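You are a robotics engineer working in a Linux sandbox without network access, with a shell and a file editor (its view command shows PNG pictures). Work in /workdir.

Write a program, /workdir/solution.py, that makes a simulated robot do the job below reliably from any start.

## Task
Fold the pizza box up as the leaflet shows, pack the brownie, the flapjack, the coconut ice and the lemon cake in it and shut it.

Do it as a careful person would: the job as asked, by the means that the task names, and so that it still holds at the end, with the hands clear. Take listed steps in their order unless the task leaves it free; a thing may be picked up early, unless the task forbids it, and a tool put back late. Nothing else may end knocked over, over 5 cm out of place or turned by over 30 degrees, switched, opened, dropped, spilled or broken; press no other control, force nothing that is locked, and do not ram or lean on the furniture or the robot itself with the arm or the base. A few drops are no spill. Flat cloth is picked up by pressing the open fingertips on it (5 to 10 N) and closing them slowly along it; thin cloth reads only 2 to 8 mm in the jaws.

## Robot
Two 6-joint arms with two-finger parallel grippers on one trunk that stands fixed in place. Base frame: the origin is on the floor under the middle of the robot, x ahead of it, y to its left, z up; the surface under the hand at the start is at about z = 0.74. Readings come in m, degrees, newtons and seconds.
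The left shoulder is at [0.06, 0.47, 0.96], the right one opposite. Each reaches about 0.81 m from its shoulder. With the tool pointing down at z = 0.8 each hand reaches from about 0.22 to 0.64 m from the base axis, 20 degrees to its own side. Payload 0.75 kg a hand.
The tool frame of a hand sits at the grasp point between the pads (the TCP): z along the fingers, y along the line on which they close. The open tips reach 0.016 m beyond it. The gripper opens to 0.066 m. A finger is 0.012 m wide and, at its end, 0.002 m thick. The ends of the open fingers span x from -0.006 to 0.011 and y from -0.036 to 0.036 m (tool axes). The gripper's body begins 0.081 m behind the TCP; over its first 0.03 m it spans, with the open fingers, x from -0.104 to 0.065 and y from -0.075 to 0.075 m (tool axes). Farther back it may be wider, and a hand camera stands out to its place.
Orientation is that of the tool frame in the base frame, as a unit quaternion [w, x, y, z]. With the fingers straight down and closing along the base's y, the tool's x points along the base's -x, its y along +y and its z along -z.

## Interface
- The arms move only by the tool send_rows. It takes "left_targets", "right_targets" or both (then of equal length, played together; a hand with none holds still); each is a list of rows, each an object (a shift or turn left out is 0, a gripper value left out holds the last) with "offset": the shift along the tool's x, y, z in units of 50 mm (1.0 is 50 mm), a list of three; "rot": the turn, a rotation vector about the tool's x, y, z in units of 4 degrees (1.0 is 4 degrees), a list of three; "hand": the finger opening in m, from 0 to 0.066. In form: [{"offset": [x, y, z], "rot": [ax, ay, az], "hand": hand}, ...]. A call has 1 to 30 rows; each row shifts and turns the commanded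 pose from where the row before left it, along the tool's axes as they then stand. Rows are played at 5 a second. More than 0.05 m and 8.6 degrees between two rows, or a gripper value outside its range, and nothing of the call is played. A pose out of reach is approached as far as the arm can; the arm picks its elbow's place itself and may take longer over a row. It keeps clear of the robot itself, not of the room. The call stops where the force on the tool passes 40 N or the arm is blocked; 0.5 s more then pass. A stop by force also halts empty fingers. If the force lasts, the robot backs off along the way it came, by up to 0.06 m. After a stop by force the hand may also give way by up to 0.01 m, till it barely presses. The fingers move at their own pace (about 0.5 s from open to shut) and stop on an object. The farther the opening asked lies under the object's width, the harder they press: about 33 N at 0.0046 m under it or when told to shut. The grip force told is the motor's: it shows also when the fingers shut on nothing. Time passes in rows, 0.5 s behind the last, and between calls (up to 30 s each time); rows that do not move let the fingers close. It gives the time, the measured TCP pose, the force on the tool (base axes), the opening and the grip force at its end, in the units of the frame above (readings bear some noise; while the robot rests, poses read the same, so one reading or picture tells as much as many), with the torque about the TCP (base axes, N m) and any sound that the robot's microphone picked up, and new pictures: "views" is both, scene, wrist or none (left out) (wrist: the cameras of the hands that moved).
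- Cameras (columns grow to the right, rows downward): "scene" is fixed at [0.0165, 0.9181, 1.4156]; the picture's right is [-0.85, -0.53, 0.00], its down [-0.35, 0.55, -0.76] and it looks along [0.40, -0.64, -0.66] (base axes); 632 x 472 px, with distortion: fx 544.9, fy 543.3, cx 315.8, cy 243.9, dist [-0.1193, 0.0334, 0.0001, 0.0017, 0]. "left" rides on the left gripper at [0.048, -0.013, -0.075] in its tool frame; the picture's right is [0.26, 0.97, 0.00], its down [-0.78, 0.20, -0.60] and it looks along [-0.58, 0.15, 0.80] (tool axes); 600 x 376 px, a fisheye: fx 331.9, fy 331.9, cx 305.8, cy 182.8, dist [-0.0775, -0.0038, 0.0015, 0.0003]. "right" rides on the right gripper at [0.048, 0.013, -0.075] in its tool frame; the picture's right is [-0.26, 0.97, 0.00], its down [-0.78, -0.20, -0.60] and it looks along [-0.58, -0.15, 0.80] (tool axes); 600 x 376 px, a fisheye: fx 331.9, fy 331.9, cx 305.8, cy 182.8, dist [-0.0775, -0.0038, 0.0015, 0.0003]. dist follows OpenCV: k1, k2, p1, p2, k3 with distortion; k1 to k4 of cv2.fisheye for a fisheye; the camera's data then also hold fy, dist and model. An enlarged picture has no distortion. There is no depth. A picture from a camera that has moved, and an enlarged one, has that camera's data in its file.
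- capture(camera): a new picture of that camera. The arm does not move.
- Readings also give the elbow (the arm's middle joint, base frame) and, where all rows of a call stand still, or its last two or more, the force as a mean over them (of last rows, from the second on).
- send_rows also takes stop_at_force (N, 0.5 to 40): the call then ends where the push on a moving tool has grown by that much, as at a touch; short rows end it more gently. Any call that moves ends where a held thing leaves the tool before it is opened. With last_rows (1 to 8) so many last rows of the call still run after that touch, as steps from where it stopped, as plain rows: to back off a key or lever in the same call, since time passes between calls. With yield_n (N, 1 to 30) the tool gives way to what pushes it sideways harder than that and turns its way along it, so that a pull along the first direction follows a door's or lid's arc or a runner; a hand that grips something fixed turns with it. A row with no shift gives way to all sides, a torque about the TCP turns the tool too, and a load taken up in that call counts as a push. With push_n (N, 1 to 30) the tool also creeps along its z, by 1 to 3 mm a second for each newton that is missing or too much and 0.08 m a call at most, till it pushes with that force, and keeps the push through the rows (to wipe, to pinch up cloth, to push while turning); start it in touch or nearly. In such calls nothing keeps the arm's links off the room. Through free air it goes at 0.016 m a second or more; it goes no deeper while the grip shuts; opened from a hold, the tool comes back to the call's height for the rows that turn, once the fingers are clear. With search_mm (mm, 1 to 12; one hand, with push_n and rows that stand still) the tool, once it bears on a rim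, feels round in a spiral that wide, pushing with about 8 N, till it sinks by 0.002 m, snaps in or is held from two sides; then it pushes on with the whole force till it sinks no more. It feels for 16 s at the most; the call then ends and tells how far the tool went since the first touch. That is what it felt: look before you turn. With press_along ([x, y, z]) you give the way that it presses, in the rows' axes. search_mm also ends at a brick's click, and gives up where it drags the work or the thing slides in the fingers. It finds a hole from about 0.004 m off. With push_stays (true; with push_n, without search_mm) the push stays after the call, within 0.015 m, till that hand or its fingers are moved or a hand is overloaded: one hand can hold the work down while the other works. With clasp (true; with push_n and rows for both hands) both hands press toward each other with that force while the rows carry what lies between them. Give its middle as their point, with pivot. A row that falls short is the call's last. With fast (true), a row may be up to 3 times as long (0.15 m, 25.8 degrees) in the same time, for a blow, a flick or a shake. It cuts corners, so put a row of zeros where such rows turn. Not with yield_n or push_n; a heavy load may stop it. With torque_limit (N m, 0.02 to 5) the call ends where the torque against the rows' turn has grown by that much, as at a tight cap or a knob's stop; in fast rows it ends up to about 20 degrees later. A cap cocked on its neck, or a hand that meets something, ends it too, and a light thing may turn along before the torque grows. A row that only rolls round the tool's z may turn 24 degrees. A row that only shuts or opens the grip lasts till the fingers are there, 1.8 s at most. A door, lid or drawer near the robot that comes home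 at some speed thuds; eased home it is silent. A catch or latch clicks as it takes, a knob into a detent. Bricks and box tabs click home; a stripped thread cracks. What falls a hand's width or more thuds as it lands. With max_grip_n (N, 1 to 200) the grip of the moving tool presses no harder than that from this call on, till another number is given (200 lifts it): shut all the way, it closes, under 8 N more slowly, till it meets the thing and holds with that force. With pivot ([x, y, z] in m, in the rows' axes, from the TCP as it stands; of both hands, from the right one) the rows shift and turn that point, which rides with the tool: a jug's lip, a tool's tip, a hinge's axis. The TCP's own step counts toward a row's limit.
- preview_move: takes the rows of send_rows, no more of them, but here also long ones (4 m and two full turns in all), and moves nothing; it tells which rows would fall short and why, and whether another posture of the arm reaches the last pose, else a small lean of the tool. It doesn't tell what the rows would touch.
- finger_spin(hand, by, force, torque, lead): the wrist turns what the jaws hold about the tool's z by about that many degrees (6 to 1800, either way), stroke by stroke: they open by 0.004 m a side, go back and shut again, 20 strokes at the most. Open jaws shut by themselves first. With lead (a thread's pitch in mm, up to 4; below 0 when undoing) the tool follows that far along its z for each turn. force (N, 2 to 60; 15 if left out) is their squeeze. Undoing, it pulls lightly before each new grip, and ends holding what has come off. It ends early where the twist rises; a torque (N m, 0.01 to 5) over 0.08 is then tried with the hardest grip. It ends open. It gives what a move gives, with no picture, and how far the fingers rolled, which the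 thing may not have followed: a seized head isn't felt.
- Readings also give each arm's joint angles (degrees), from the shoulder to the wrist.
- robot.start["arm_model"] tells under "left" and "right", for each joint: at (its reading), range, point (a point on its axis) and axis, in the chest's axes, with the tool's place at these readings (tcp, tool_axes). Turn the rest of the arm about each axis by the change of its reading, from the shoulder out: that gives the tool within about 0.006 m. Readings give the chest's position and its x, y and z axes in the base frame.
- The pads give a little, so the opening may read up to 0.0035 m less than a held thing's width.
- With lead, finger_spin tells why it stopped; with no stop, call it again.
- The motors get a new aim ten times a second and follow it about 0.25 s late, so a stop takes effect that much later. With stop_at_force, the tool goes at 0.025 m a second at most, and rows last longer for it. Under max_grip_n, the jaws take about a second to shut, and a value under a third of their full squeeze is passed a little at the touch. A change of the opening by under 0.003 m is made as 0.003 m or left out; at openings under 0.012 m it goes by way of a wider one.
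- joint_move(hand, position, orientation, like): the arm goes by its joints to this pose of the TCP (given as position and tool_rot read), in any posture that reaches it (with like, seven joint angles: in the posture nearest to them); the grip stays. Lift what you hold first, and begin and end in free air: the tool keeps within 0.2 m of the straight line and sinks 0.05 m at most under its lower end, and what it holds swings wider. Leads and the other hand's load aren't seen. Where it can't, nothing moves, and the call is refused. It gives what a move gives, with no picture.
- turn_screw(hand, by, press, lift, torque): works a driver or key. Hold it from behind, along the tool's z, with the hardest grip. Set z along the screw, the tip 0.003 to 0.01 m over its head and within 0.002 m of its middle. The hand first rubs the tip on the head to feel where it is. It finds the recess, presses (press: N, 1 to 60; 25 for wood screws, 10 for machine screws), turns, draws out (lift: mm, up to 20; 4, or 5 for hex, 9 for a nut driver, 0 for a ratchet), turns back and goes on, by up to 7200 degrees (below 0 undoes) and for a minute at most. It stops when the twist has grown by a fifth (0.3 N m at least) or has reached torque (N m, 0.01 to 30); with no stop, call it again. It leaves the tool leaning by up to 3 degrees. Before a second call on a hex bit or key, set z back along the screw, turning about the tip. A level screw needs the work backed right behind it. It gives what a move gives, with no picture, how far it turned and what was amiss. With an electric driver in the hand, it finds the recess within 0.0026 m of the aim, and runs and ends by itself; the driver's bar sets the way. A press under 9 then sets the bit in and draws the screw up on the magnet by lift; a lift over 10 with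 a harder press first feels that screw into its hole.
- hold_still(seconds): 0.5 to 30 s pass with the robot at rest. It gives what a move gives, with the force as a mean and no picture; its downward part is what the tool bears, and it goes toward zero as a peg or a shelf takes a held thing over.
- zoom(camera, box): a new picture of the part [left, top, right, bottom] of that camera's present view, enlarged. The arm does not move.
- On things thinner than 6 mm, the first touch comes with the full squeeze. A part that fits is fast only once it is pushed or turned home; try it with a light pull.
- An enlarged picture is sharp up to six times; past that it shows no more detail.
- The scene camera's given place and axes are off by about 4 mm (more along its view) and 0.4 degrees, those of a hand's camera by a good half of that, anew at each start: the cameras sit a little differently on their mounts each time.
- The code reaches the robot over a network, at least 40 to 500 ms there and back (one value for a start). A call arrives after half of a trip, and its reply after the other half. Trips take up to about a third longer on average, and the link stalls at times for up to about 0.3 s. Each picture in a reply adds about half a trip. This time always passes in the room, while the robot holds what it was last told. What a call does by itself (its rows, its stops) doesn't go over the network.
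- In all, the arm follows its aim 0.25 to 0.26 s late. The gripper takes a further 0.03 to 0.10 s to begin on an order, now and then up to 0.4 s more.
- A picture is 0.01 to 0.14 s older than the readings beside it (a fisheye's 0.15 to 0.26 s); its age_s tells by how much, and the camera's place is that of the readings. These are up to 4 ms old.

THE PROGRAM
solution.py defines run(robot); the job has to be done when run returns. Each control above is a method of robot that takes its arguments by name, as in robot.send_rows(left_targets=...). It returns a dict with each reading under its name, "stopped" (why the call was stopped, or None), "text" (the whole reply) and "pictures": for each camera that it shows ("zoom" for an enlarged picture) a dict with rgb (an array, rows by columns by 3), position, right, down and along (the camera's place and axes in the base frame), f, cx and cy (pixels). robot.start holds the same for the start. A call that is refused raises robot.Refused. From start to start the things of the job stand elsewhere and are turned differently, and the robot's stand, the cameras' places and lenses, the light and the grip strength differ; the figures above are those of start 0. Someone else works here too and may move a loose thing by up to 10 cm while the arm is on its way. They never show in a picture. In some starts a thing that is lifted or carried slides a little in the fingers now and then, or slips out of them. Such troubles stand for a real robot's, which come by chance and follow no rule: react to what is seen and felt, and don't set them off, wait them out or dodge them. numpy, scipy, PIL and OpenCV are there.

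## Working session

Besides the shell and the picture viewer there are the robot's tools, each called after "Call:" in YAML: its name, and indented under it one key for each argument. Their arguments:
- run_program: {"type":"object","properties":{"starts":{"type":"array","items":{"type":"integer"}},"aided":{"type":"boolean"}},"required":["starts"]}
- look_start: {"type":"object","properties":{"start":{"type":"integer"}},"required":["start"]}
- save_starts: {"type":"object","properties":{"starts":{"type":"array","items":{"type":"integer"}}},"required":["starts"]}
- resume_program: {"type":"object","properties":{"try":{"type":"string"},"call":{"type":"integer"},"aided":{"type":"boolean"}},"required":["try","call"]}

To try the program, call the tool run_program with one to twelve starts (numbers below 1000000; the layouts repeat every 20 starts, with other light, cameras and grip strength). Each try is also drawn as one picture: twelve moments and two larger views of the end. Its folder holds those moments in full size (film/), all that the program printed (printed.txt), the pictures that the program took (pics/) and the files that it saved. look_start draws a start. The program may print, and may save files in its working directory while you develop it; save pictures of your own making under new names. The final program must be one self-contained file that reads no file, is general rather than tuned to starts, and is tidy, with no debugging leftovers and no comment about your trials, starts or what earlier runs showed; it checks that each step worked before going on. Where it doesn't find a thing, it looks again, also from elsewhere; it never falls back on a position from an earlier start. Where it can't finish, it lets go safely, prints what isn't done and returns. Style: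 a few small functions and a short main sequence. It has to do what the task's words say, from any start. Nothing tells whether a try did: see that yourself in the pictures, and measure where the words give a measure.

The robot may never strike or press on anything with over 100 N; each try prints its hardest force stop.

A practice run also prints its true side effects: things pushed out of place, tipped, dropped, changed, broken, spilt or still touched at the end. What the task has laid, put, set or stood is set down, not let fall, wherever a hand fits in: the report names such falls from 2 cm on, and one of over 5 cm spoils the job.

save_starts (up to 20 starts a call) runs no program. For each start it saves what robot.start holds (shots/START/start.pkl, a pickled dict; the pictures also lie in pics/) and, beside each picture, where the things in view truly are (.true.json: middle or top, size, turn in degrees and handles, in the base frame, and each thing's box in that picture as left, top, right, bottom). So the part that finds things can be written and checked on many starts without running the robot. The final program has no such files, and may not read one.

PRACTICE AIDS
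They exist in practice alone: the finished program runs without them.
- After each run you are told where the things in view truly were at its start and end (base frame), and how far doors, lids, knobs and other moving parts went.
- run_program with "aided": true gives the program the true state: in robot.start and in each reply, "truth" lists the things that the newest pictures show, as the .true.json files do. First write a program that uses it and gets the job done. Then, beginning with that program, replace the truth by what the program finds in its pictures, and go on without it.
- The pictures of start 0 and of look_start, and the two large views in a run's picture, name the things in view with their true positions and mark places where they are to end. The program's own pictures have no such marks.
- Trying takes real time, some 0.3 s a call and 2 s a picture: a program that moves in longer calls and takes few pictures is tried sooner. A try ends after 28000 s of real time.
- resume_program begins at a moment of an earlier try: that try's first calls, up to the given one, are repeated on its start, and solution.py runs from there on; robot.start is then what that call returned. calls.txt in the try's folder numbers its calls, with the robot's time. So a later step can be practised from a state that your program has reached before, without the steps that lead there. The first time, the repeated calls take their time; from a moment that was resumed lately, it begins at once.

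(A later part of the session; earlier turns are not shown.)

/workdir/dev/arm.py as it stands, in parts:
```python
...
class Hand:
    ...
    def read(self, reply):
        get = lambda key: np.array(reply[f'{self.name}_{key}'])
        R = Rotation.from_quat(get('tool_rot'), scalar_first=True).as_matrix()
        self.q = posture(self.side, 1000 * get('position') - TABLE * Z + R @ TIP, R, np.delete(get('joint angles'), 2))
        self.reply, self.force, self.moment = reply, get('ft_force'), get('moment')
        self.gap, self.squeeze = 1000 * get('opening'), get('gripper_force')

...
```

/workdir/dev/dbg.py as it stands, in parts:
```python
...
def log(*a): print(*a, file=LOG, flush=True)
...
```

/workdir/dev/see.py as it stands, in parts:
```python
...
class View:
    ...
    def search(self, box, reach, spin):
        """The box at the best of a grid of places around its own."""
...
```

```bash
cd /workdir; grep -n "fw=" runs/089_start331/log.txt | cut -c1-200 | tail -40; ls runs/089_start331 runs/089_start331/film
```

```text
851:l#738 @418,374,7 e1,-1,0 F4,1,25 M12,-21 a-2,-2 g8.4/12 fw=154
855:l#742 @448,379,4 e1,-1,0 F0,0,11 M-4,32 a2,-3 g63.6/0 fw=92 [392,122,8]
859:  seen 746 [392,122,8] e1,1,1 n156,0 F=90 T=78 I=101 NS=89 nf=90 nb=97 FS=89 fw=92 ff=90 fb=97
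863:  seen 749 [392,122,8] e0,1,0 n166,0 F=90 T=78 I=101 NS=89 nf=90 nb=97 FS=89 fw=92 ff=90 fb=97
874:  seen 759 [401,118,-8] e1,2,0 n148,0 F=90 T=78 I=101 NS=89 nf=90 nb=97 FS=89 fw=92 ff=90 fb=97
921:  seen 792 [408,117,-9] e0,1,1 n143,0 F=90 T=78 I=101 NS=89 nw=21 nf=90 nb=97 FS=89 fw=92 ff=90 fb=97
924:  seen 795 [408,117,-9] e0,2,1 n167,0 F=90 T=78 I=101 NS=89 nw=21 nf=90 nb=97 FS=89 fw=92 ff=90 fb=97
952:  seen 822 [419,115,-9] e1,1,0 n168,0 F=90 T=78 I=101 NS=89 nw=76 nf=90 nb=97 FS=89 fw=92 ff=90 fb=97
963:  seen 832 [389,159,-9] e0,1,1 n158,0 F=90 T=77 I=102 NS=89 nw=76 nf=90 nb=97 FS=89 fw=92 ff=90 fb=97
977:l#845 @378,409,8 e-1,0,-1 F-4,-1,22 M26,15 a-1,5 g9.1/0 fw=80 nw=167
984:  seen 852 [388,159,-8] e1,1,0 n148,19 F=90 T=77 I=102 NS=89 nw=99(-5) nf=90 nb=97 FS=89 fw=80(+13) ff=90 fb=97
988:  seen 855 [388,159,-8] e1,2,0 n62,7 F=90 T=77 I=102 NS=89 nw=99(-6) nf=90 nb=97 FS=89 fw=80(+13) ff=90 fb=97
1036:  seen 889 [386,154,-8] e0,1,0 n46,27 F=90 T=77 I=102 fl=22 NS=89 nw=98(-6) nf=90 nb=97 FS=89 fw=80(+13) ff=90 fb=97
1039:  seen 892 [386,154,-8] e1,2,1 n70,7 F=90 T=77 I=102 fl=22 NS=89 nw=98(-6) nf=90 nb=97 FS=89 fw=80(+13) ff=90 fb=97
1060:  seen 911 [385,154,-8] e1,0,1 n45,24 F=90 T=77 I=102 fl=62 NS=89 nw=98(-6) nf=90 nb=97 FS=89 fw=80(+13) ff=90 fb=97
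1063:  seen 914 [385,154,-8] e0,3,0 n62,7 F=90 T=77 I=102 fl=62 NS=89 nw=98(-6) nf=90 nb=97 FS=89 fw=80(+13) ff=90 fb=97
1068:  seen 917 [385,154,-8] e3,0,0 n114,19 F=90 T=77 I=102 fl=62 NS=89 nw=98(-6) nf=90 nb=97 FS=89 fw=80(+13) ff=90 fb=97
1099:  seen 948 [386,148,-11] e1,2,1 n154,5 F=90 T=77 I=102 B=38(-4) lid=-1(+5) fl=53(+10) NS=89 nw=98(-6) nf=90 nb=97 FS=89 fw=80(+13) ff=90 fb=97
1113:  seen 959 [338,47,-8] e1,0,0 n127,0 F=90 T=77 I=102 B=38 lid=-1(+5) fl=53(+10) NS=89 nw=98(-5) nf=90 nb=97 FS=89 fw=80(+13) ff=90 fb=97
1118:  seen 963 [338,47,-8] e1,0,0 n121,0 F=90 T=77 I=102 B=38 lid=-1(+5) fl=53(+10) NS=89 nw=98(-5) nf=90 nb=97 FS=89 fw=80(+13) ff=90 fb=97
1145:  seen 986 [338,47,-8] e1,0,0 n121,0 F=90 T=77 I=102 B=38 lid=-1(+5) fl=53(+10) NS=89 nw=98(-5) nf=90 nb=97 FS=89 fw=80(+13) ff=90 fb=97
1148:  seen 989 [338,47,-8] e1,0,0 n120,0 F=90 T=77 I=102 B=38 lid=-1(+5) fl=53(+10) NS=89 nw=98(-5) nf=90 nb=97 FS=89 fw=80(+13) ff=90 fb=97
1169:  seen 1005 [338,47,-8] e1,0,0 n122,0 F=90 T=77 I=102 B=38 lid=-1(+5) fl=53(+10) NS=89 nw=98(-5) nf=90 nb=97 FS=89 fw=80(+13) ff=90 fb=97
1199:  seen 1031 [338,47,-8] e0,0,0 n135,0 F=90 T=77 I=102 B=38 lid=-1(+5) fl=53(+10) NS=89 nw=98(-5) nf=90 nb=97 FS=89 fw=80(+13) ff=90 fb=97
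1202:  seen 1034 [338,47,-8] e1,0,0 n128,0 F=90 T=77 I=102 B=38 lid=-1(+5) fl=53(+10) NS=89 nw=98(-5) nf=90 nb=97 FS=89 fw=80(+13) ff=90 fb=97
1228:  seen 1056 [338,47,-8] e0,0,0 n134,0 F=90 T=77 I=102 B=38 lid=-1(+5) fl=53(+10) NS=89 nw=98(-5) nf=90 nb=97 FS=89 fw=80(+13) ff=90 fb=97
1232:  seen 1060 [338,47,-8] e0,0,0 n139,0 F=90 T=77 I=102 B=38 lid=-1(+5) fl=53(+10) NS=89 nw=98(-5) nf=90 nb=97 FS=89 fw=80(+13) ff=90 fb=97
1266:  seen 1089 [338,47,-8] e0,0,0 n125,0 F=90 T=77 I=102 B=38 lid=-1(+5) fl=53(+10) NS=89 nw=98(-5) nf=90 nb=97 FS=89 fw=80(+13) ff=90 fb=97
1271:  seen 1092 [338,47,-8] e1,0,0 n157,0 F=90 T=77 I=102 B=38 lid=-1(+5) fl=53(+10) NS=89 nw=98(-5) nf=90 nb=97 FS=89 fw=80(+13) ff=90 fb=97
1286:l#1103 @342,71,80 e8,-5,23 F-2,8,20 M-3,27 a-24,-12 g0.0/22 nb=100 lid=41 fw=78 [338,18,-8]
1290:  UNSEEN 1108 [340,16,-7] e-1,31,-1 n2,113 F=90 T=77 I=102 B=91 lid=39(+29) fl=88(-25) NS=89 nw=98(-5) nf=90 nb=100 FS=88 fw=78(+15) ff=90 fb=100
1303:  seen 1117 [335,-4,-10] e1,0,1 n130,9 F=90 T=77 I=102 B=43 lid=18 fl=54(+4) NS=89 nw=98(-5) nf=90 nb=98 FS=88 fw=78(+15) ff=90 fb=98
1318:l#1127 @340,19,80 e7,-9,29 F-3,8,23 M-3,22 a-30,-17 g0.0/22 I=102 lid=41 fw=76 fl=53 [337,-32,-9]
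1322:  UNSEEN 1132 [338,-32,-8] e-2,28,-1 n0,115 F=90 T=77 I=102 B=91 lid=40(+28) fl=82(-24) NS=89 nw=98(-5) nf=90 nb=99 FS=88 fw=76(+16) ff=90 fb=99
1332:  seen 1141 [341,-45,-11] e1,1,1 n102,1 F=90 T=77 I=102 B=41 lid=18 fl=54(+6) NS=89 nw=98(-5) nf=90 nb=98 FS=88 fw=76(+16) ff=90 fb=98
1347:  seen 1151 [357,161,-2] e1,1,1 n143,13 F=90 T=77 I=102 B=41 lid=18 fl=54(+6) NS=89 nw=98(-5) nf=90 nb=98 FS=88 fw=76(+16) ff=90 fb=98
1375:  seen 1173 [362,118,-1] e0,0,0 n142,11 F=90 T=76 I=102 B=43 lid=19 fl=53(+5) NS=89 nw=98(-5) nf=90 nb=98 FS=88 fw=75(+18) ff=90 fb=98
1391:l#1184 @363,142,80 e14,-6,30 F-8,12,29 M-13,33 a-31,-22 g0.0/22 lid=41 fw=74 fl=53 [368,93,0]
1395:  seen 1189 [370,92,0] e-10,11,1 n13,87 F=90 T=76 I=103 B=91(-25) lid=40(+29) fl=81(-19) NS=89 nw=98(-5) nf=90 nb=98 FS=88 fw=75(+18) ff=90 fb=99
1423:  seen 1217 [367,99,0] e0,0,0 n130,20 F=90 T=75 I=104 B=42 lid=20(+4) fl=62(+5) NS=89 nw=98(-5) nf=90 nb=98 FS=88 fw=75(+18) ff=90 fb=98
runs/089_start331:
calls.txt
ck_fold_ears.pkl
ck_fold_front.pkl
ck_fold_lid.pkl
ck_fold_sides.pkl
ck_lock_front.pkl
ck_pack.pkl
ck_raise_lid.pkl
ck_survey.pkl
data.pkl
film
film.png
log.txt
pics
printed.txt
solution.py
view0007.pkl
view0010.pkl
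view0013.pkl
view0016.pkl
view0019.pkl
view0022.pkl
view0025.pkl
view0028.pkl
view0031.pkl
view0034.pkl
view0038.pkl
view0041.pkl
view0044.pkl
view0047.pkl
view0051.pkl
view0054.pkl
view0058.pkl
view0061.pkl
view0064.pkl
view0067.pkl
view0070.pkl
view0075.pkl
view0108.pkl
view0111.pkl
view0131.pkl
view0156.pkl
view0166.pkl
view0185.pkl
view0188.pkl
view0198.pkl
view0231.pkl
view0234.pkl
view0253.pkl
view0273.pkl
view0276.pkl
view0295.pkl
view0298.pkl
view0308.pkl
view0330.pkl
view0333.pkl
view0352.pkl
view0355.pkl
view0375.pkl
view0378.pkl
view0410.pkl
view0413.pkl
view0429.pkl
view0432.pkl
view0450.pkl
view0471.pkl
view0474.pkl
view0502.pkl
view0505.pkl
view0522.pkl
view0525.pkl
view0541.pkl
view0557.pkl
view0573.pkl
view0590.pkl
view0593.pkl
view0603.pkl
view0627.pkl
view0646.pkl
view0649.pkl
view0678.pkl
view0688.pkl
view0720.pkl
view0723.pkl
view0746.pkl
view0749.pkl
view0759.pkl
view0792.pkl
view0795.pkl
view0822.pkl
view0832.pkl
view0852.pkl
view0855.pkl
view0889.pkl
view0892.pkl
view0911.pkl
view0914.pkl
view0917.pkl
view0948.pkl
view0959.pkl
view0963.pkl
view0970.pkl
view0982.pkl
view0986.pkl
view0989.pkl
view0995.pkl
view0999.pkl
view1005.pkl
view1011.pkl
view1026.pkl
view1031.pkl
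view1034.pkl
view1040.pkl
view1052.pkl
view1056.pkl
view1060.pkl
view1066.pkl
view1069.pkl
view1084.pkl
view1089.pkl
view1092.pkl
view1108.pkl
view1117.pkl
view1132.pkl
view1141.pkl
view1151.pkl
view1173.pkl
view1189.pkl
view1217.pkl
zoom0996.pkl
zoom1000.pkl
zoom1027.pkl
zoom1085.pkl

runs/089_start331/film:
00_0s.png
01_53s.png
02_142s.png
03_223s.png
04_472s.png
05_751s.png
06_1044s.png
07_1284s.png
08_1678s.png
09_1774s.png
10_2041s.png
11_2152s.png
```

```bash
cd /workdir; sed -n "835,1000p" runs/089_start331/log.txt | cut -c1-170
```

```text
  seen 723 [393,121,8] e0,1,1 n147,0 F=90 T=78 I=101 NS=89 nf=90 nb=97 FS=89 fw=24 ff=90 fb=97
  room 19 60 [0,1]
l#724 @448,379,113 e2,-1,0 F1,0,1 M1,2 a-1,0 g65.8/0
l#725 @448,379,26 e0,-2,0 F1,0,1 M1,-1 a2,1 g65.8/0
l#726 @448,379,2 e-1,-1,0 F2,0,18 M-2,71 a-2,3 g66.0/0
l#727 @446,379,2 e-2,-2,0 F2,-2,13 M-6,51 a0,1 g60.5/0
l#728 @446,379,2 e-2,-2,0 F2,0,11 M-2,22 a0,1 g58.6/6
l#729 @444,378,4 e0,-1,0 F4,0,17 M-1,54 a-4,-1 g57.6/8 fw=31
l#730 @443,378,7 e0,-1,0 F5,-2,20 M-8,53 a0,-2 g55.7/8 fw=40
l#731 @441,378,10 e0,-1,0 F7,-2,20 M-13,48 a-1,0 g53.3/6 fw=51
l#732 @439,378,13 e-1,-1,-1 F6,0,21 M-20,33 a-5,-1 g48.2/3 fw=66
l#733 @435,377,15 e-2,-2,-2 F3,1,25 M-14,41 a-4,4 g40.3/0 fw=85
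l#734 @431,376,16 e-2,-2,-2 F2,0,27 M-7,28 a-4,3 g32.2/0 fw=102
l#735 @427,376,15 e-2,-2,-2 F1,-1,25 M-8,19 a-1,4 g24.5/0 fw=115
l#736 @423,375,13 e-2,-2,-3 F3,0,20 M11,2 a1,7 g16.8/0 fw=130
l#737 @420,375,9 e-1,-2,-2 F5,1,25 M17,-10 a1,4 g10.1/0 fw=150
l#738 @418,374,7 e1,-1,0 F4,1,25 M12,-21 a-2,-2 g8.4/12 fw=154
l#739 @417,374,6 e1,-1,1 F6,0,21 M15,-52 a1,-2 g8.4/21
  reached 156 from 22
l#741 @419,374,8 e0,-1,0 F-4,0,9 M22,-23 a1,1 g8.4/21 [393,121,8 tilt1]
l#742 @448,379,4 e1,-1,0 F0,0,11 M-4,32 a2,-3 g63.6/0 fw=92 [392,122,8]
l#743 @448,379,108 e1,0,1 F0,-1,-1 M1,-1 a0,1 g63.8/0
l#744 @356,364,125 e1,1,1 F2,0,0 M0,-2 a-1,-3 g63.8/0
l#745 @356,364,125 e0,1,1 F3,0,0 M4,0 a-1,-2 g63.8/0
  seen 746 [392,122,8] e1,1,1 n156,0 F=90 T=78 I=101 NS=89 nf=90 nb=97 FS=89 fw=92 ff=90 fb=97
-- near wing
l#747 @266,352,125 e2,-1,1 F3,0,0 M4,0 a-2,0 g63.8/0
l#748 @266,352,125 e2,0,1 F2,0,0 M2,4 a-2,0 g63.8/0
  seen 749 [392,122,8] e0,1,0 n166,0 F=90 T=78 I=101 NS=89 nf=90 nb=97 FS=89 fw=92 ff=90 fb=97
  carry 400,118,-8
l#750 @306,110,110 e-2,-1,1 F-2,2,0 M2,-4 a2,2 g33.8/0
l#751 @306,110,80 e-2,-2,0 F0,0,0 M3,2 a1,2 g33.8/0
l#752 @306,110,30 e-2,-1,0 F0,0,1 M2,0 a2,1 g33.8/0
l#753 @306,110,30 e-2,-1,-2 F0,0,2 M21,-4 a3,2 g1.9/29 [390,121,8]
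l#754 @314,130,30 e2,1,-1 F2,-2,-2 M-2,3 a2,0 g1.9/28 [401,119,-8]
l#755 @314,130,30 e0,0,-1 F1,-2,-1 M-3,2 a0,3 g21.8/0 [401,118,-8]
l#756 @314,130,80 e1,0,-1 F1,0,-2 M-2,0 a0,2 g21.8/0
l#757 @343,373,125 e0,-2,0 F2,-1,0 M-3,1 a-1,1 g65.8/0
l#758 @343,373,125 e-1,-2,0 F2,-1,-1 M-3,3 a-1,1 g65.8/0
  seen 759 [401,118,-8] e1,2,0 n148,0 F=90 T=78 I=101 NS=89 nf=90 nb=97 FS=89 fw=92 ff=90 fb=97
  room 20 20 [0,0]
l#760 @339,375,113 e0,-1,0 F0,0,2 M-2,7 a-2,-1 g65.8/0
l#761 @339,375,9 e0,0,1 F0,-1,1 M6,3 a2,4 g65.8/0
l#762 @339,375,1 e-2,0,0 F1,-1,17 M8,49 a1,3 g65.0/0
l#763 @339,375,1 e-2,0,0 F-2,-1,21 M-3,-22 a2,5 g65.0/0
  share 0.7
l#764 @339,375,1 e-2,0,0 F0,-1,27 M7,16 a3,5 g65.0/0
  share 0.4
l#765 @339,375,1 e-2,0,0 F1,-1,27 M-3,-1 a3,5 g65.0/0
  share 0.5
l#766 @339,375,1 e-2,0,0 F1,-1,26 M0,-8 a3,5 g65.0/0
  share 0.5
l#767 @339,375,1 e-2,0,0 F1,0,24 M-4,-86 a4,6 g66.0/0
  share 1.0
l#768 @339,375,1 e-2,0,0 F1,0,22 M1,-75 a4,6 g66.0/0
  share 1.0
l#769 @341,375,1 e-1,0,0 F-2,0,20 M5,-64 a1,4 g60.0/0
l#770 @341,375,1 e-1,0,0 F-4,-1,21 M-3,-69 a2,5 g59.5/7
l#771 @342,375,2 e-2,0,0 F-4,2,27 M7,-68 a1,4 g59.5/6
  share 1.0
l#772 @342,375,2 e-2,0,0 F-5,2,28 M5,-84 a0,5 g59.5/7
  share 1.0
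l#773 @342,375,2 e-2,0,0 F-6,2,26 M1,-73 a2,6 g59.5/7
  share 1.0
l#774 @342,375,2 e-2,0,0 F-8,1,30 M10,-71 a3,5 g59.5/7
  share 1.0
l#775 @342,375,2 e-2,0,0 F-10,3,32 M10,-76 a3,5 g59.3/6
  share 1.0
l#776 @342,375,2 e-2,0,0 F-9,2,33 M16,-75 a3,5 g59.3/6
  share 0.9
l#777 @342,375,2 e-2,0,0 F-13,3,27 M2,-76 a3,3 g59.3/11
l#778 @342,375,2 e1,-1,-1 F-12,2,25 M-6,-69 a-1,-4 g59.3/14 [404,117,-8]
l#779 @342,375,3 e5,-1,-1 F-11,1,23 M2,-61 a0,-11 g59.0/17 nw=2 [406,117,-8]
l#780 @342,375,4 e5,-1,-1 F-10,1,22 M0,-64 a0,-13 g59.0/16 nw=5
l#781 @342,375,6 e5,-1,-1 F-10,2,23 M1,-67 a-2,-11 g58.8/15 nw=9
l#782 @343,375,9 e5,-1,-2 F-11,1,25 M-11,-74 a0,-16 g58.3/15 nw=15
l#783 @344,375,12 e6,-1,-2 F-13,1,26 M5,-62 a-3,-12 g57.6/14 nw=23 [407,117,-9]
l#784 @345,375,15 e6,-1,-3 F-12,2,27 M-4,-58 a-1,-17 g56.9/16 nw=29
l#785 @347,374,18 e6,-1,-3 F-12,1,27 M-4,-38 a-2,-14 g55.7/13 nw=38
l#786 @349,374,21 e6,-1,-3 F-12,0,28 M7,-24 a-1,-12 g53.3/10 nw=46
  reached 45 from 0
l#787 @349,374,17 e2,-1,0 F2,-1,5 M-2,-6 a-1,-7 g48.7/0 nw=21
l#788 @339,375,4 e2,1,0 F0,1,0 M-2,-2 a1,0 g66.0/0 [408,117,-9]
l#789 @339,375,108 e2,0,1 F-1,0,-1 M-1,-5 a3,-2 g66.0/0
l#790 @463,358,125 e0,2,0 F-3,1,0 M-2,-3 a1,2 g66.0/0
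l#791 @463,358,125 e1,2,0 F-2,1,0 M-2,-1 a2,3 g66.0/0
  seen 792 [408,117,-9] e0,1,1 n143,0 F=90 T=78 I=101 NS=89 nw=21 nf=90 nb=97 FS=89 fw=92 ff=90 fb=97
l#793 @353,374,125 e3,2,-1 F2,0,0 M1,-2 a1,0 g66.0/0
l#794 @353,374,125 e2,1,-1 F2,0,0 M0,6 a3,-2 g66.0/0
  seen 795 [408,117,-9] e0,2,1 n167,0 F=90 T=78 I=101 NS=89 nw=21 nf=90 nb=97 FS=89 fw=92 ff=90 fb=97
  room 20 11 [0,0]
l#796 @350,375,113 e1,2,0 F1,1,1 M0,1 a2,-1 g66.0/0
l#797 @350,375,26 e-1,2,1 F0,-1,1 M-2,0 a1,2 g66.0/0
l#798 @350,375,2 e-2,3,0 F1,1,15 M1,-54 a3,1 g66.0/0
l#799 @352,375,2 e-1,2,0 F-4,0,22 M-1,-73 a1,6 g61.7/0
l#800 @352,375,2 e1,2,0 F-1,-1,19 M-3,-68 a3,3 g57.1/4
l#801 @354,374,4 e-2,2,0 F-3,2,22 M9,-66 a2,3 g56.4/6 nw=27
l#802 @355,374,7 e-2,3,0 F-3,1,23 M-4,-64 a4,6 g55.2/8 nw=36
l#803 @357,374,10 e-1,2,0 F-6,2,25 M-6,-61 a2,5 g53.3/3 nw=46
l#804 @359,374,12 e-1,2,1 F-5,0,24 M7,-39 a1,2 g50.9/9 nw=56
l#805 @361,373,14 e-3,3,1 F-7,0,25 M-1,-9 a2,12 g45.6/9 nw=66
l#806 @365,373,15 e-5,3,2 F-8,2,24 M-2,-8 a3,19 g43.0/3 nw=75
l#807 @367,373,16 e-6,3,2 F-8,1,23 M7,-9 a3,20 g41.3/4 nw=80
l#808 @368,372,16 e-6,3,2 F-6,1,23 M10,-8 a4,14 g40.1/1 nw=84
  STOP 809 stopped in row 1 (left hand): the held thing left the tool; the commanded pose is now the 
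l#811 @370,372,15 e-5,3,1 F-5,2,16 M3,14 a4,18 g32.2/4 nw=81 [412,115,-10]
l#811 @370,372,15 e-5,3,1 F-5,2,16 M3,14 a4,18 g32.2/4
l#812 @372,372,12 e-5,3,0 F-5,0,26 M-6,1 a4,14 g24.0/0 nw=98
l#813 @375,371,10 e-5,3,-1 F-3,1,24 M7,-9 a4,14 g15.6/0 nw=110
l#814 @378,371,7 e-5,3,-1 F-4,-1,25 M7,1 a3,15 g7.7/0 nw=121
l#815 @381,371,4 e-6,3,0 F-6,0,25 M22,-38 a3,19 g2.6/9 nw=128
  reached 174 from 21
l#817 @381,370,4 e-5,3,1 F-9,3,15 M-8,-9 a3,14 g2.9/4 [413,115,-10]
l#818 @350,375,4 e-1,1,0 F1,0,9 M3,-34 a2,4 g65.5/0 nw=76 [420,114,-10]
l#819 @350,375,108 e-1,0,0 F0,0,-2 M-4,-1 a0,-1 g65.5/0 [419,115,-9]
l#820 @442,362,125 e-1,1,0 F-2,0,0 M1,1 a0,2 g65.5/0
l#821 @442,362,125 e-1,1,0 F-3,0,0 M-3,-7 a-1,2 g65.5/0
  seen 822 [419,115,-9] e1,1,0 n168,0 F=90 T=78 I=101 NS=89 nw=76 nf=90 nb=97 FS=89 fw=92 ff=90 fb=97
  carry 390,160,-8
l#823 @334,130,110 e-2,3,-4 F-2,3,0 M-2,0 a3,1 g33.6/0
l#824 @334,130,80 e-1,2,-4 F1,0,1 M3,-1 a3,0 g33.6/0
l#825 @334,130,30 e-1,1,-3 F0,0,1 M-1,7 a2,1 g33.6/0
l#826 @334,130,30 e-1,1,-3 F0,1,4 M-3,-4 a3,0 g1.9/28
l#827 @304,172,30 e-1,2,-2 F2,-2,-2 M4,9 a2,-1 g1.9/28 [389,159,-9 tilt1]
l#828 @304,172,30 e-1,2,-1 F0,-1,-2 M-1,-2 a5,1 g21.8/0 [389,159,-9]
l#829 @304,172,80 e-1,1,0 F0,0,-1 M0,-2 a3,-1 g21.8/0
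l#830 @333,415,125 e2,0,0 F2,-1,0 M1,5 a2,-3 g65.8/0
l#831 @333,415,125 e1,0,0 F2,-2,0 M1,2 a1,-2 g65.8/0
  seen 832 [389,159,-9] e0,1,1 n158,0 F=90 T=77 I=102 NS=89 nw=76 nf=90 nb=97 FS=89 fw=92 ff=90 fb=97
  room 20 38 [0,0]
l#833 @350,413,113 e1,0,1 F-3,0,0 M1,3 a2,0 g65.8/0
l#834 @350,413,53 e0,-1,1 F0,-1,1 M3,0 a-1,2 g65.8/0
l#835 @350,413,2 e-1,0,0 F2,-1,13 M0,-53 a1,-1 g66.0/1
l#836 @352,412,2 e0,0,0 F0,0,20 M6,-53 a1,-1 g59.5/0
l#837 @352,412,2 e2,0,0 F1,0,16 M-4,-61 a0,-4 g54.0/2 [388,159,-9]
l#838 @356,412,4 e-1,0,0 F-2,1,23 M7,-59 a2,3 g50.9/0
l#839 @358,412,6 e-1,0,0 F-2,0,22 M4,-54 a0,2 g47.3/0 nw=82
l#840 @361,411,9 e-1,0,0 F-4,1,22 M4,-45 a-2,2 g43.0/0 nw=94
l#841 @364,411,11 e-1,0,0 F-6,1,25 M5,-41 a0,-1 g38.4/0 nw=107
l#842 @367,410,12 e0,0,0 F-4,2,23 M8,-25 a0,4 g31.2/0 nw=126
l#843 @371,410,11 e-1,0,0 F-4,1,23 M14,-10 a-1,0 g24.7/0 nw=141
l#844 @374,409,10 e0,0,-1 F-4,2,24 M10,-2 a-1,2 g16.6/0 nw=155
l#845 @378,409,8 e-1,0,-1 F-4,-1,22 M26,15 a-1,5 g9.1/0 fw=80 nw=167
  reached 169 from 74
l#847 @379,408,6 e-3,0,1 F-3,0,13 M26,14 a0,5 g10.1/0
l#848 @350,413,4 e-3,0,0 F2,0,5 M-1,-26 a-1,6 g65.8/0 nw=99 [389,159,-9]
l#849 @350,413,108 e0,-1,0 F0,0,-2 M0,0 a-2,0 g65.8/0 [388,159,-8]
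l#850 @422,402,125 e-4,0,0 F-2,0,0 M5,-3 a2,0 g65.8/0
l#851 @422,402,125 e-2,0,0 F-2,0,0 M-3,-4 a2,0 g65.8/0
  seen 852 [388,159,-8] e1,1,0 n148,19 F=90 T=77 I=102 NS=89 nw=99(-5) nf=90 nb=97 FS=89 fw=80(+13) ff=90 fb=97
-- flap
l#853 @437,483,125 e-1,0,-1 F-2,0,0 M5,3 a2,1 g65.8/0
l#854 @437,483,125 e0,0,0 F-2,0,0 M5,-5 a1,3 g65.8/0
  seen 855 [388,159,-8] e1,2,0 n62,7 F=90 T=77 I=102 NS=89 nw=99(-6) nf=90 nb=97 FS=89 fw=80(+13) ff=90 fb=97
  room 20 39 [0,0]
l#856 @434,487,113 e0,-1,-1 F0,0,0 M4,5 a2,3 g65.8/0
l#857 @434,487,9 e-3,0,1 F0,-1,1 M-1,-1 a3,4 g65.8/0
l#858 @434,487,9 e1,0,-1 F-3,0,1 M2,-1 a1,4 g65.8/0
l#859 @434,487,1 e4,-1,0 F-1,-1,16 M56,7 a1,-4 g65.3/0
l#860 @434,487,1 e4,0,0 F1,0,29 M96,9 a3,-4 g65.5/0
  share 0.0
l#861 @434,487,1 e4,0,0 F0,0,25 M69,16 a3,-4 g65.5/0
  share 0.1
l#862 @434,487,1 e4,0,0 F-1,-2,24 M68,4 a3,-4 g65.5/0
  share 0.1
l#863 @434,487,1 e4,0,0 F-1,-1,24 M13,24 a4,-4 g65.5/0
```

```bash
cd /workdir; cat dev/ops.py
```

```text
# ------------------------------------------------------------------ creasing a panel with one hand
WIDTH = {'side': 51.5, 'wing': 44.4, 'flap': 42.5, 'inner': 55.4, 'front': 58.5}
LEEWAY = {'side': 55, 'wing': 30}
EARS = ('near back ear', 'far back ear', 'near front ear', 'far front ear')


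def springback(angle):
    """The angle at which a crease rests after it has been folded to `angle`."""
    return max(0, 0.58 * (angle - 12))


class Straddle:
    """A hand astride a crease: one fingertip, `inside` from it, pins the card while the other works the panel."""

    def __init__(self, hand, box, name, shift, twist):
        _, (u, v), outward, _ = PANELS['top' if name == 'inner' else name]
        self.hand, self.crease, self.out = hand, box.at(u, v + shift, 3), box.axes() @ vec(cos(outward), sin(outward), 0)
        self.upright, self.twist = tool(box.place[2] - (90 if outward % 180 == 0 else 0)), twist
        self.width, self.rest = WIDTH[name.split()[-1]], max(0, box.folds[name])
        self.rolled, self.reached = name == 'front', self.rest
        self.detour = 10 * self.out * (self.rolled and self.rest < 15)
        self.inside = min(40, 62 - self.width * cos(self.rest) - 0.06 * self.rest)
        self.force, self.wanted, self.extra = 0 * Z, 18 * Z, Z
        self.lean, self.lag, self.borne = 0, 0, 1

    def way(self):
        """The hand's course through a pass, under a usual load."""
        course = ((-4, OPEN, 0), (12, 60, 4), (20, 58, 4), (28, 54, 4), (36, 46, 4), (45, 20, 4))
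        return [(*self.at(lean, gap)[:3], push(-26 * Z - drag * self.out)) for lean, gap, drag in course]

    def at(self, lean, gap, opening=None, z=0):
        """The waypoint at a lean toward the card's middle. A sideways twist keeps the wrist from straightening."""
        twist, lean = self.twist * np.clip(lean - 16, 0, 18), lean + self.lag
        n = self.out * cos(lean) + Z * sin(lean)
        anchor = self.crease - self.inside * self.out + (z + 6 * abs(sin(twist))) * Z
        return (anchor + n * gap / 2, rot(n, twist) @ rot(np.cross(self.out, Z), lean) @ self.upright,
                gap if opening is None else opening, push(self.force, n * gap * (0.5 - self.borne)))

    def slid(self):
        """How far the pinning fingertip has gone inward, with the card or over it."""
        p, R = self.hand.pose()
        return (self.crease - p + R[:, 1] * np.sign(R[:, 1] @ self.out) * self.hand.gap / 2) @ self.out - self.inside

    def step(self, press, drag, lean, gap, opening, squeeze):
        """Go to a lean, pressing down and dragging inward, with corrections for how the last step ended."""
        hand, slid, n = self.hand, self.slid(), self.hand.pose()[1][:, 1]
        wanted = press * Z + max(0, min(drag, 0.38 * hand.force[2]) - 0.3 * max(0, slid - 4)) * self.out
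        self.extra = np.clip(self.extra + (0.3, 0.3, 0.5) * (self.wanted - hand.force), (-7, -7, -9), (7, 7, 11))
        self.wanted, self.force = wanted, -wanted - self.extra
        self.lag = np.clip(self.lag + 0.5 * (self.lean - np.degrees(np.arctan(n[2] / (n @ self.out)))), -4, 4) * (lean > 5)
        self.lean = lean
        return hand.move(self.at(lean, gap, opening, np.clip(slid, 0, 12) * sin(lean)), step=8, max_grip_n=squeeze)

    def share(self):
        """The part of the press that the pinning fingertip bears."""
        hand = self.hand
        turning = 1000 * hand.moment @ np.cross(Z, self.out) + TIP[2] * hand.force @ self.out
        return 0.5 + turning / (hand.gap * max(hand.force[2], 5))

    def land(self):
        """Set the pinning fingertip on the card and the other beyond the panel's edge."""
        self.hand.travel(*self.at(0, OPEN, z=110)[:3])
        self.lean, self.borne = (-2.8, 0.8) if self.rest < 4 else (-2, 1)
        p, *rest = self.at(self.lean, OPEN, z=self.width * sin(self.rest) + 8)
        self.hand.move(*[(p + self.detour + z * Z, *rest) for z in (55, 0) if self.detour.any()], (p, *rest))
        self.hand.settle(2.5)
        way, self.force = self.at(self.lean, OPEN), -14 * Z
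        self.hand.move(way, self.at(self.lean, OPEN), step=15)

    def level(self, press, drag, opening):
        """Bring the press up to strength, with a little of it on the outer fingertip so that it is down on the table."""
        for _ in range(6):
            self.step(press, drag, self.lean, self.hand.gap, opening, 5)
            error = 0.8 - self.share()
            if abs(error) < 0.13 and self.hand.force[2] > press - 2.5:
                return
            self.borne += min(error, 0.5) if error > -0.13 else -0.45

    def rise(self, lean):
        """The panel's angle less the hand's lean, while the panel's edge stays where it met the finger."""
        return np.degrees(np.arcsin(min(0.75, sin(self.rest) + self.inside / self.width * sin(lean))))

    def span(self, lean):
        return self.inside * cos(lean) + self.width * cos(self.rise(lean))

    def least(self, angle, lean):
        """The fingers' gap at which the panel stands at `angle`."""
        if angle - lean < 86:
            return self.inside * cos(lean) + self.width * cos(angle + 4 - lean)
        return self.inside * sin(angle) / sin(angle - lean)

    def angle(self):
        """How far the panel is folded, going by the fingers' gap."""
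        angles = np.arange(self.lean, 175.0)
        return np.interp(-self.hand.gap, [-self.least(angle, self.lean) for angle in angles], angles)

    def pinched(self, angle, vigour):
        """Lean over with the panel's edge between the fingers; tells whether the edge stayed with them."""
        hand, firm = self.hand, np.interp(self.rest + 5 * self.rolled, (3, 4, 9), (1, 0.5, 0))
        for lean in (self.lean + 0.4, -1.3, 0, 2, 5, 9, 14, 19, 25, 31) if firm > 0.7 else (2, 8, 15, 22, 29, 36, 41, 45):
            hold = firm * vigour * np.interp(lean, (-3, 0, 2, 19, 31), (0.3, 0.85, 1, 1, 0.8))
            squeeze = 7.5 - lean / 10 + 11 * hold
            gap, least = hand.gap + self.span(lean) - self.span(self.lean), self.least(angle, lean) if lean > 9 else 0
            held = self.step(22 + 8.5 * firm, max(min(4, lean / 4), 12 * hold), lean,
                             max(least, gap - 0.5), max(least - 1, gap - 3 - squeeze / 4), squeeze)
            if not held or self.rise(lean) < 22 and hand.gap < gap - 2.5 - squeeze / 8 and lean > 2:
                return False
            self.reached = lean + self.rise(lean) + 2 if self.rise(lean) < 22 else self.angle()
            if self.reached > angle - 4 or lean > 25 and self.inside + self.slid() < 5:
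                return False
        return firm < 0.7

    def fold(self, angle, vigour):
        """Pinch the panel's edge, lean the hand and close it, till the panel is at `angle` or goes no farther."""
        hand, least = self.hand, self.least(angle, 45)
        self.land()
        if self.rest < 4:
            self.level(24, 0, OPEN)
        self.step(24 if self.rest < 4 else 20, 0, self.lean, 62, 60, 5)
        hand.grip(54, 5)
        if self.rest < 4:
            self.level(30, 2, 54)
            self.borne += 0.2
        if not self.pinched(angle, vigour):
            return
        while self.reached < angle - 4 and self.rise(45) > 31:
            gap = hand.gap
            self.step(24, 4, 45, max(least, gap - 5), max(least - 2, gap - 7), 5 if gap > 0.75 * self.inside else 14)
            self.reached = self.angle()
            if hand.gap > gap - 1 or self.inside + self.slid() < 5:
                return

    def pull(self, distance):
        """Draw the box outward with the pinning fingertip, which catches in the crease of the half-raised panel."""
        self.land()
        self.force = 4 * self.out - 10 * Z
        start = self.at(6, OPEN)
        self.crease = self.crease + (distance + self.inside) * self.out
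        self.hand.move(start, self.at(6, OPEN), step=8)
        self.force = 0 * Z
        self.hand.move(self.at(6, OPEN, z=4), self.at(6, OPEN, z=100))

    def leave(self):
        """Let the panel spring back while the card is still pinned, then lift off."""
        hand = self.hand
        self.force, self.lag, gap = -10 * Z, 0, hand.gap
        hand.move(self.at(self.lean, gap, hand.opening))
        hand.move(self.at(self.lean, gap + 3), self.at(self.lean / 2, OPEN, max(gap + 3, OPEN - 12)), self.at(1, OPEN),
                  step=12, max_grip_n=200)
        self.force = 0 * Z
        p, *rest = self.at(1, OPEN, z=4)
        hand.move((p, *rest), *[(p - 8 * self.rolled * self.out + z * Z, *rest) for z in (10, 100)])


def straddles(bench, name):
    leeway = LEEWAY.get(name.split()[-1], 0)
    return {(shift, twist): [(bench.left, Straddle(bench.left, bench.box, name, shift, twist).way())]
            for shift in (0, -leeway, leeway) for twist in (0, 1, -1)}


def crease(bench, name, enough, angle, dwell=0):
    """Fold a panel over to `angle`, pass by pass, till it rests at `enough` degrees or more."""
    box, (_, (u, v), outward, _) = bench.box, PANELS[name]
    viewpoint = lambda out: (u + out * cos(outward), v + out * sin(outward), -90 * (outward % 180 == 0))
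    vigours = cycle((1, 1, 1.25, 0.85))

    def done():
        if 0 < box.folds[name] < 22:
            bench.look_over(*viewpoint(-110))
        if box.folds[name] > 55:
            bench.inspect(*viewpoint(-80))
        if box.folds[name] < 60:
            bench.inspect(*viewpoint(10))
        return box.folds[name] >= enough

    def step():
        straddle = Straddle(bench.left, box, name, *bench.prepare(lambda: straddles(bench, name), *viewpoint(10)))
        places = box.place + np.outer((0, 45), straddle.out)
        here, farther = bench.rooms(straddles(bench, name), places).max(0)
        if straddle.rest > 8 and here < min(0, farther - 5) and bench.box_room(places)[1] > -5:
            straddle.pull(45)
            box.place = places[1]
            return
        try:
            straddle.fold(angle, next(vigours))
        except Stopped:
            bench.stops += 1
        rest = max(straddle.rest, springback(straddle.reached))
        box.expect(name, rest, 3 + 0.35 * (rest - straddle.rest))
        box.doubts.update({ear: 7 for ear in EARS if PANELS[ear][0] == name and straddle.reached > 100})
        if name == 'front' and straddle.reached > 84:
            box.expect('inner', 77, 5)
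        if dwell and straddle.reached > angle - 25:
            bench.robot.hold_still(seconds=dwell)
        straddle.leave()

    bench.persist(f'the {name} panel is not folded', done, step, 16)


def fold_sides(bench):
    room = lambda name: min(ENOUGH, bench.room(straddles(bench, name)))
    for name in sorted(('far side', 'near side'), key=room, reverse=True):
        crease(bench, name, 75, 139, 15)


# ------------------------------------------------------------------ the ears and the front
def pin_way(box, u, v, z):
    """The shut fingertips coming down on the box, their broad way across it."""
    return [(box.at(u, v, z + height), tool(box.place[2], 28, box.place[2] - 90), 0, FREE) for height in (45, 8, 1)]


def pin(hand, way, newtons):
    hand.travel(*way[0][:3])
    hand.move(way[1])
    hand.settle(2)
    hand.move(way[2], (*way[2][:3], push(-newtons * Z)))


def unpin(hand):
    p, R = hand.goal()
    hand.move((p, R, None, FREE), (p + 15 * Z, R, None, FREE), (p - 90 * R[:, 2], R, None, FREE))


def ear_point(box, name, fold, side=90, opening=0, rise=0):
    """The left hand on an ear's faces, with the ear and its side folded that far."""
    su, sv = np.sign(PANELS[name][1])
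    bent, turn = box.bent({PANELS[name][0]: side, name: fold}), box.place[2] + su * sv * fold
    return bent.point(name, su * 121, sv * 135) + rise * Z, tool(turn - 90 * su * sv, 12, turn + 90), opening, FREE


def fold_ear(bench, name, angle, dwell):
    """Turn an ear in to `angle` with the left hand, while the right one pins the card."""
    box, left, (su, sv) = bench.box, bench.left, np.sign(PANELS[name][1])
    viewpoint, rest = (-45 * su, 95 * sv, 90 * su - 90), springback(angle) + 4
    pinning = lambda: pin_way(box, -62 * su * (sv < 0), -184, 3)
    turning = lambda first, last: [ear_point(box, name, fold) for fold in np.linspace(first, last, 9)]

    def done():
        bench.inspect(*viewpoint)
        return box.folds[name] > rest - 14

    def step():
        bench.prepare(lambda: {0: [(bench.right, pinning()), (left, [ear_point(box, name, 0, 78, 36), *turning(0, angle)])]}, *viewpoint)
        start, side = box.folds[name], box.folds[PANELS[name][0]]
        left.travel(*ear_point(box, name, start, side, 36, 45)[:3])
        pin(bench.right, pinning(), 15)
        left.move(ear_point(box, name, start, side, 36))
        left.settle()
        left.grip(0, 20)
        box.expect(name, rest, 12)
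        left.move(*turning(start, angle))
        bench.robot.hold_still(seconds=dwell)
        left.move(*turning(angle, rest + 8))
        left.move(ear_point(box, name, rest, 85, 26), ear_point(box, name, rest, 85, 26, 45), max_grip_n=200)
        unpin(bench.right)

    bench.persist(f'the {name} is not folded in', done, step, 4)


LOCKED = {'front': 90, 'top': 78, 'inner': 101, 'near side': 89, 'far side': 89, 'near front ear': 90, 'far front ear': 90}
SPRUNG = {'front': 51, 'inner': 85, 'near side': 81, 'far side': 81, 'near front ear': 81, 'far front ear': 81}


def roll_point(box, tip, gap, lean, press=0, drag=0):
    """The left hand across the front wall: one fingertip at `tip` (v, z), the other outside and lower by the lean."""
    R = rot(box.axes() @ X, lean) @ tool(box.place[2], np.interp(gap, (11, 30), (8, 0)), box.place[2])
    return box.at(52, *tip) - R[:, 1] * gap / 2, R, gap, push(box.axes() @ vec(0, drag, -press))


def hold_way(box):
    """The right hand coming down on the faces of the near side."""
    R = rot(box.axes() @ Y, -8) @ tool(box.place[2] + 90, 22, box.place[2] - 90)
    return [(box.at(-92, 8, 36) - back * R[:, 2], R, 34, FREE) for back in (85, 0)]


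def press_way(box, shift=0):
    """The right hand's shut fingertips coming down on the front wall's top."""
    R = tool(box.place[2] + 90, 18, box.place[2] + 177)
    return [(box.at(-58, v + shift, z) - back * R[:, 2], R, 0, push(-newtons * Z))
            for v, z, back, newtons in ((-220, 80, 40, 0), (-84, 110, 40, 0), (-84, 66, 0, 0), (-84, 56, 0, 34))]


def roll_over(hand, other, box):
    """Stand the front wall up and push the inner wall down over the ears; tells whether it went down.

    The other hand keeps the box from sliding, but gives way a little under the push."""
    at = lambda *values: roll_point(box, *values)
    _, v, z = (box.point('inner', 0, -184) - box.at(0, 0)) @ box.axes()
    level = 57 if box.folds['top'] > 20 else 65
    hand.travel(*at((v - 2, 108), 54, 4)[:3])
    other.travel(*press_way(box)[0][:3])
    other.move(press_way(box)[1], *hold_way(box))
    other.grip(0, 14)
    hand.move(at((v - 2, max(z, 66) + 8), 54, 6), at((min(v + 8, -76), max(z, 70) - 4), 54, 12),
              at((-76, level - 8), 54, 18, 1), step=12)
    hand.move(at((-62, level - 4), 46, 21, 1, 1), step=6, max_grip_n=14)
    for given, short in ((10, 7), (4, 9), (4, 14)):
        box.place = box.place + box.axes() @ vec(0, given, 0)
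        hand.move(*[at((-53, level), 42, 21, 0, 3)] * 3, step=4)
        hand.move(at((-54, level - 13), 40, 18, 3, 3), at((-58, 43), 36, 14, 5, 3), at((-63, 37), 31, 10, 6, 1.5), step=4)
        if rolled := hand.pose()[0][2] < hand.goal()[0][2] + short:
            break
    else:
        hand.move(at((-53, 80), 42, 21))
    other.grip(34, 200)
    other.move(hold_way(box)[0])
    return rolled


def pinch_walls(hand, box):
    """Squeeze the inner wall against the front wall, easing off between squeezes to let the fingers slide down."""
    hand.move(roll_point(box, (-74, 28), 20, 5, 7, 1), roll_point(box, (-82, 20), 11, 0, 5), step=5)
    for _ in range(3):
        hand.grip(0, 20)
        hand.move((*roll_point(box, (-83, 19), 10, 0)[:2], None, push(-6 * Z)))
        hand.grip(0, 8)
        if hand.gap < 15:
            break
    return 6.5 < hand.gap < 18


def press_home(hand, near, on):
    """Press harder and harder; tells whether the tabs click into their slots."""
    hand.move(near)
    hand.settle(1.5)
    for newtons in (8, 16, 22, 26, 30, 33, 36, 39):
        hand.move((*on[:3], push(-newtons * Z)))
        if (clicked := 'click' in hand.reply['text']) or hand.force[2] > 35:
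            break
    hand.move(near)
    return clicked


def press_top(hand, box):
    """Press the front wall's top down, a little farther in each time that it does not lock."""
    hand.move(press_way(box)[1])
    hand.look().follow(box, 0, 0)
    with suppress(Stopped):
        for shift in (0, 3, 5):
            if press_home(hand, *press_way(box, shift)[2:]):
                break
    hand.move(*press_way(box)[2::-1])


def lock_front(bench):
    """Roll the inner wall over the front ears and press its tabs home."""
    box, left, right, viewpoint = bench.box, bench.left, bench.right, (-90, -40, 0)
    rolling = lambda: [roll_point(box, *values) for values in (((-105, 90), 54, 6), ((-43, 65), 42, 21), ((-72, 19), 11, 0))]

    def done():
        bench.inspect(*viewpoint)
        return box.folds['front'] > 80 and box.folds['top'] > 60

    def step():
        bench.prepare(lambda: {0: [(right, press_way(box) + hold_way(box)), (left, rolling())]}, *viewpoint)
        outcomes = [SPRUNG]
        try:
            if roll_over(left, right, box) and pinch_walls(left, box):
                outcomes = [LOCKED, {**SPRUNG, 'top': 32}]
                box.folds.update({**LOCKED, 'top': 57, 'inner': 121})
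                box.doubts = {}
                press_top(right, box)
        finally:
            box.folds.update(outcomes[0])
            box.outcomes, box.doubts = outcomes[1:], {'front': 5, 'top': 4, 'inner': 6}
        left.grip(OPEN, 200)
        left.go(left.goal()[0] + 95 * Z)

    bench.persist('the inner wall is not locked', done, step, 8)
    box.finish({**LOCKED, 'near back ear': 97, 'far back ear': 97})
```

```bash
cd /workdir; python3 - <<'E'
import glob,re,os
rows=[]
for d in sorted(glob.glob('runs/0[678]*_start*')):
    f=d+'/log.txt'
    if not os.path.exists(f): continue
    t=open(f).read().split('\n')
    stage=None; fwA=fwB=nwB=None; minfw=999
    sub=None
    fw_hist=[]
    for l in t:
        if l.startswith('-- '): sub=l[3:].strip()
        if l.startswith('--- '): stage=l[4:].strip(); sub=None
        if stage=='fold_lid' and 'seen' in l:
            m=re.search(r'fw=(-?\d+)',l); n=re.search(r'nw=(-?\d+)',l)
            if sub=='far wing' and m: fwA=int(m.group(1))
            if sub=='near wing' and m: fwB=int(m.group(1)); nwB=int(n.group(1)) if n else None
            if sub=='flap' and m: fwC=int(m.group(1)); nwC=int(n.group(1))
    if fwB is not None:
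        print(d[5:],fwA,fwB,nwB,fwC,nwC, 'DIFF' if fwA is not None and abs(fwA-fwC)>1 else '')
E
```

```text
Traceback (most recent call last):
  File "<stdin>", line 19, in <module>
NameError: name 'fwC' is not defined. Did you mean: 'fwA'?
```

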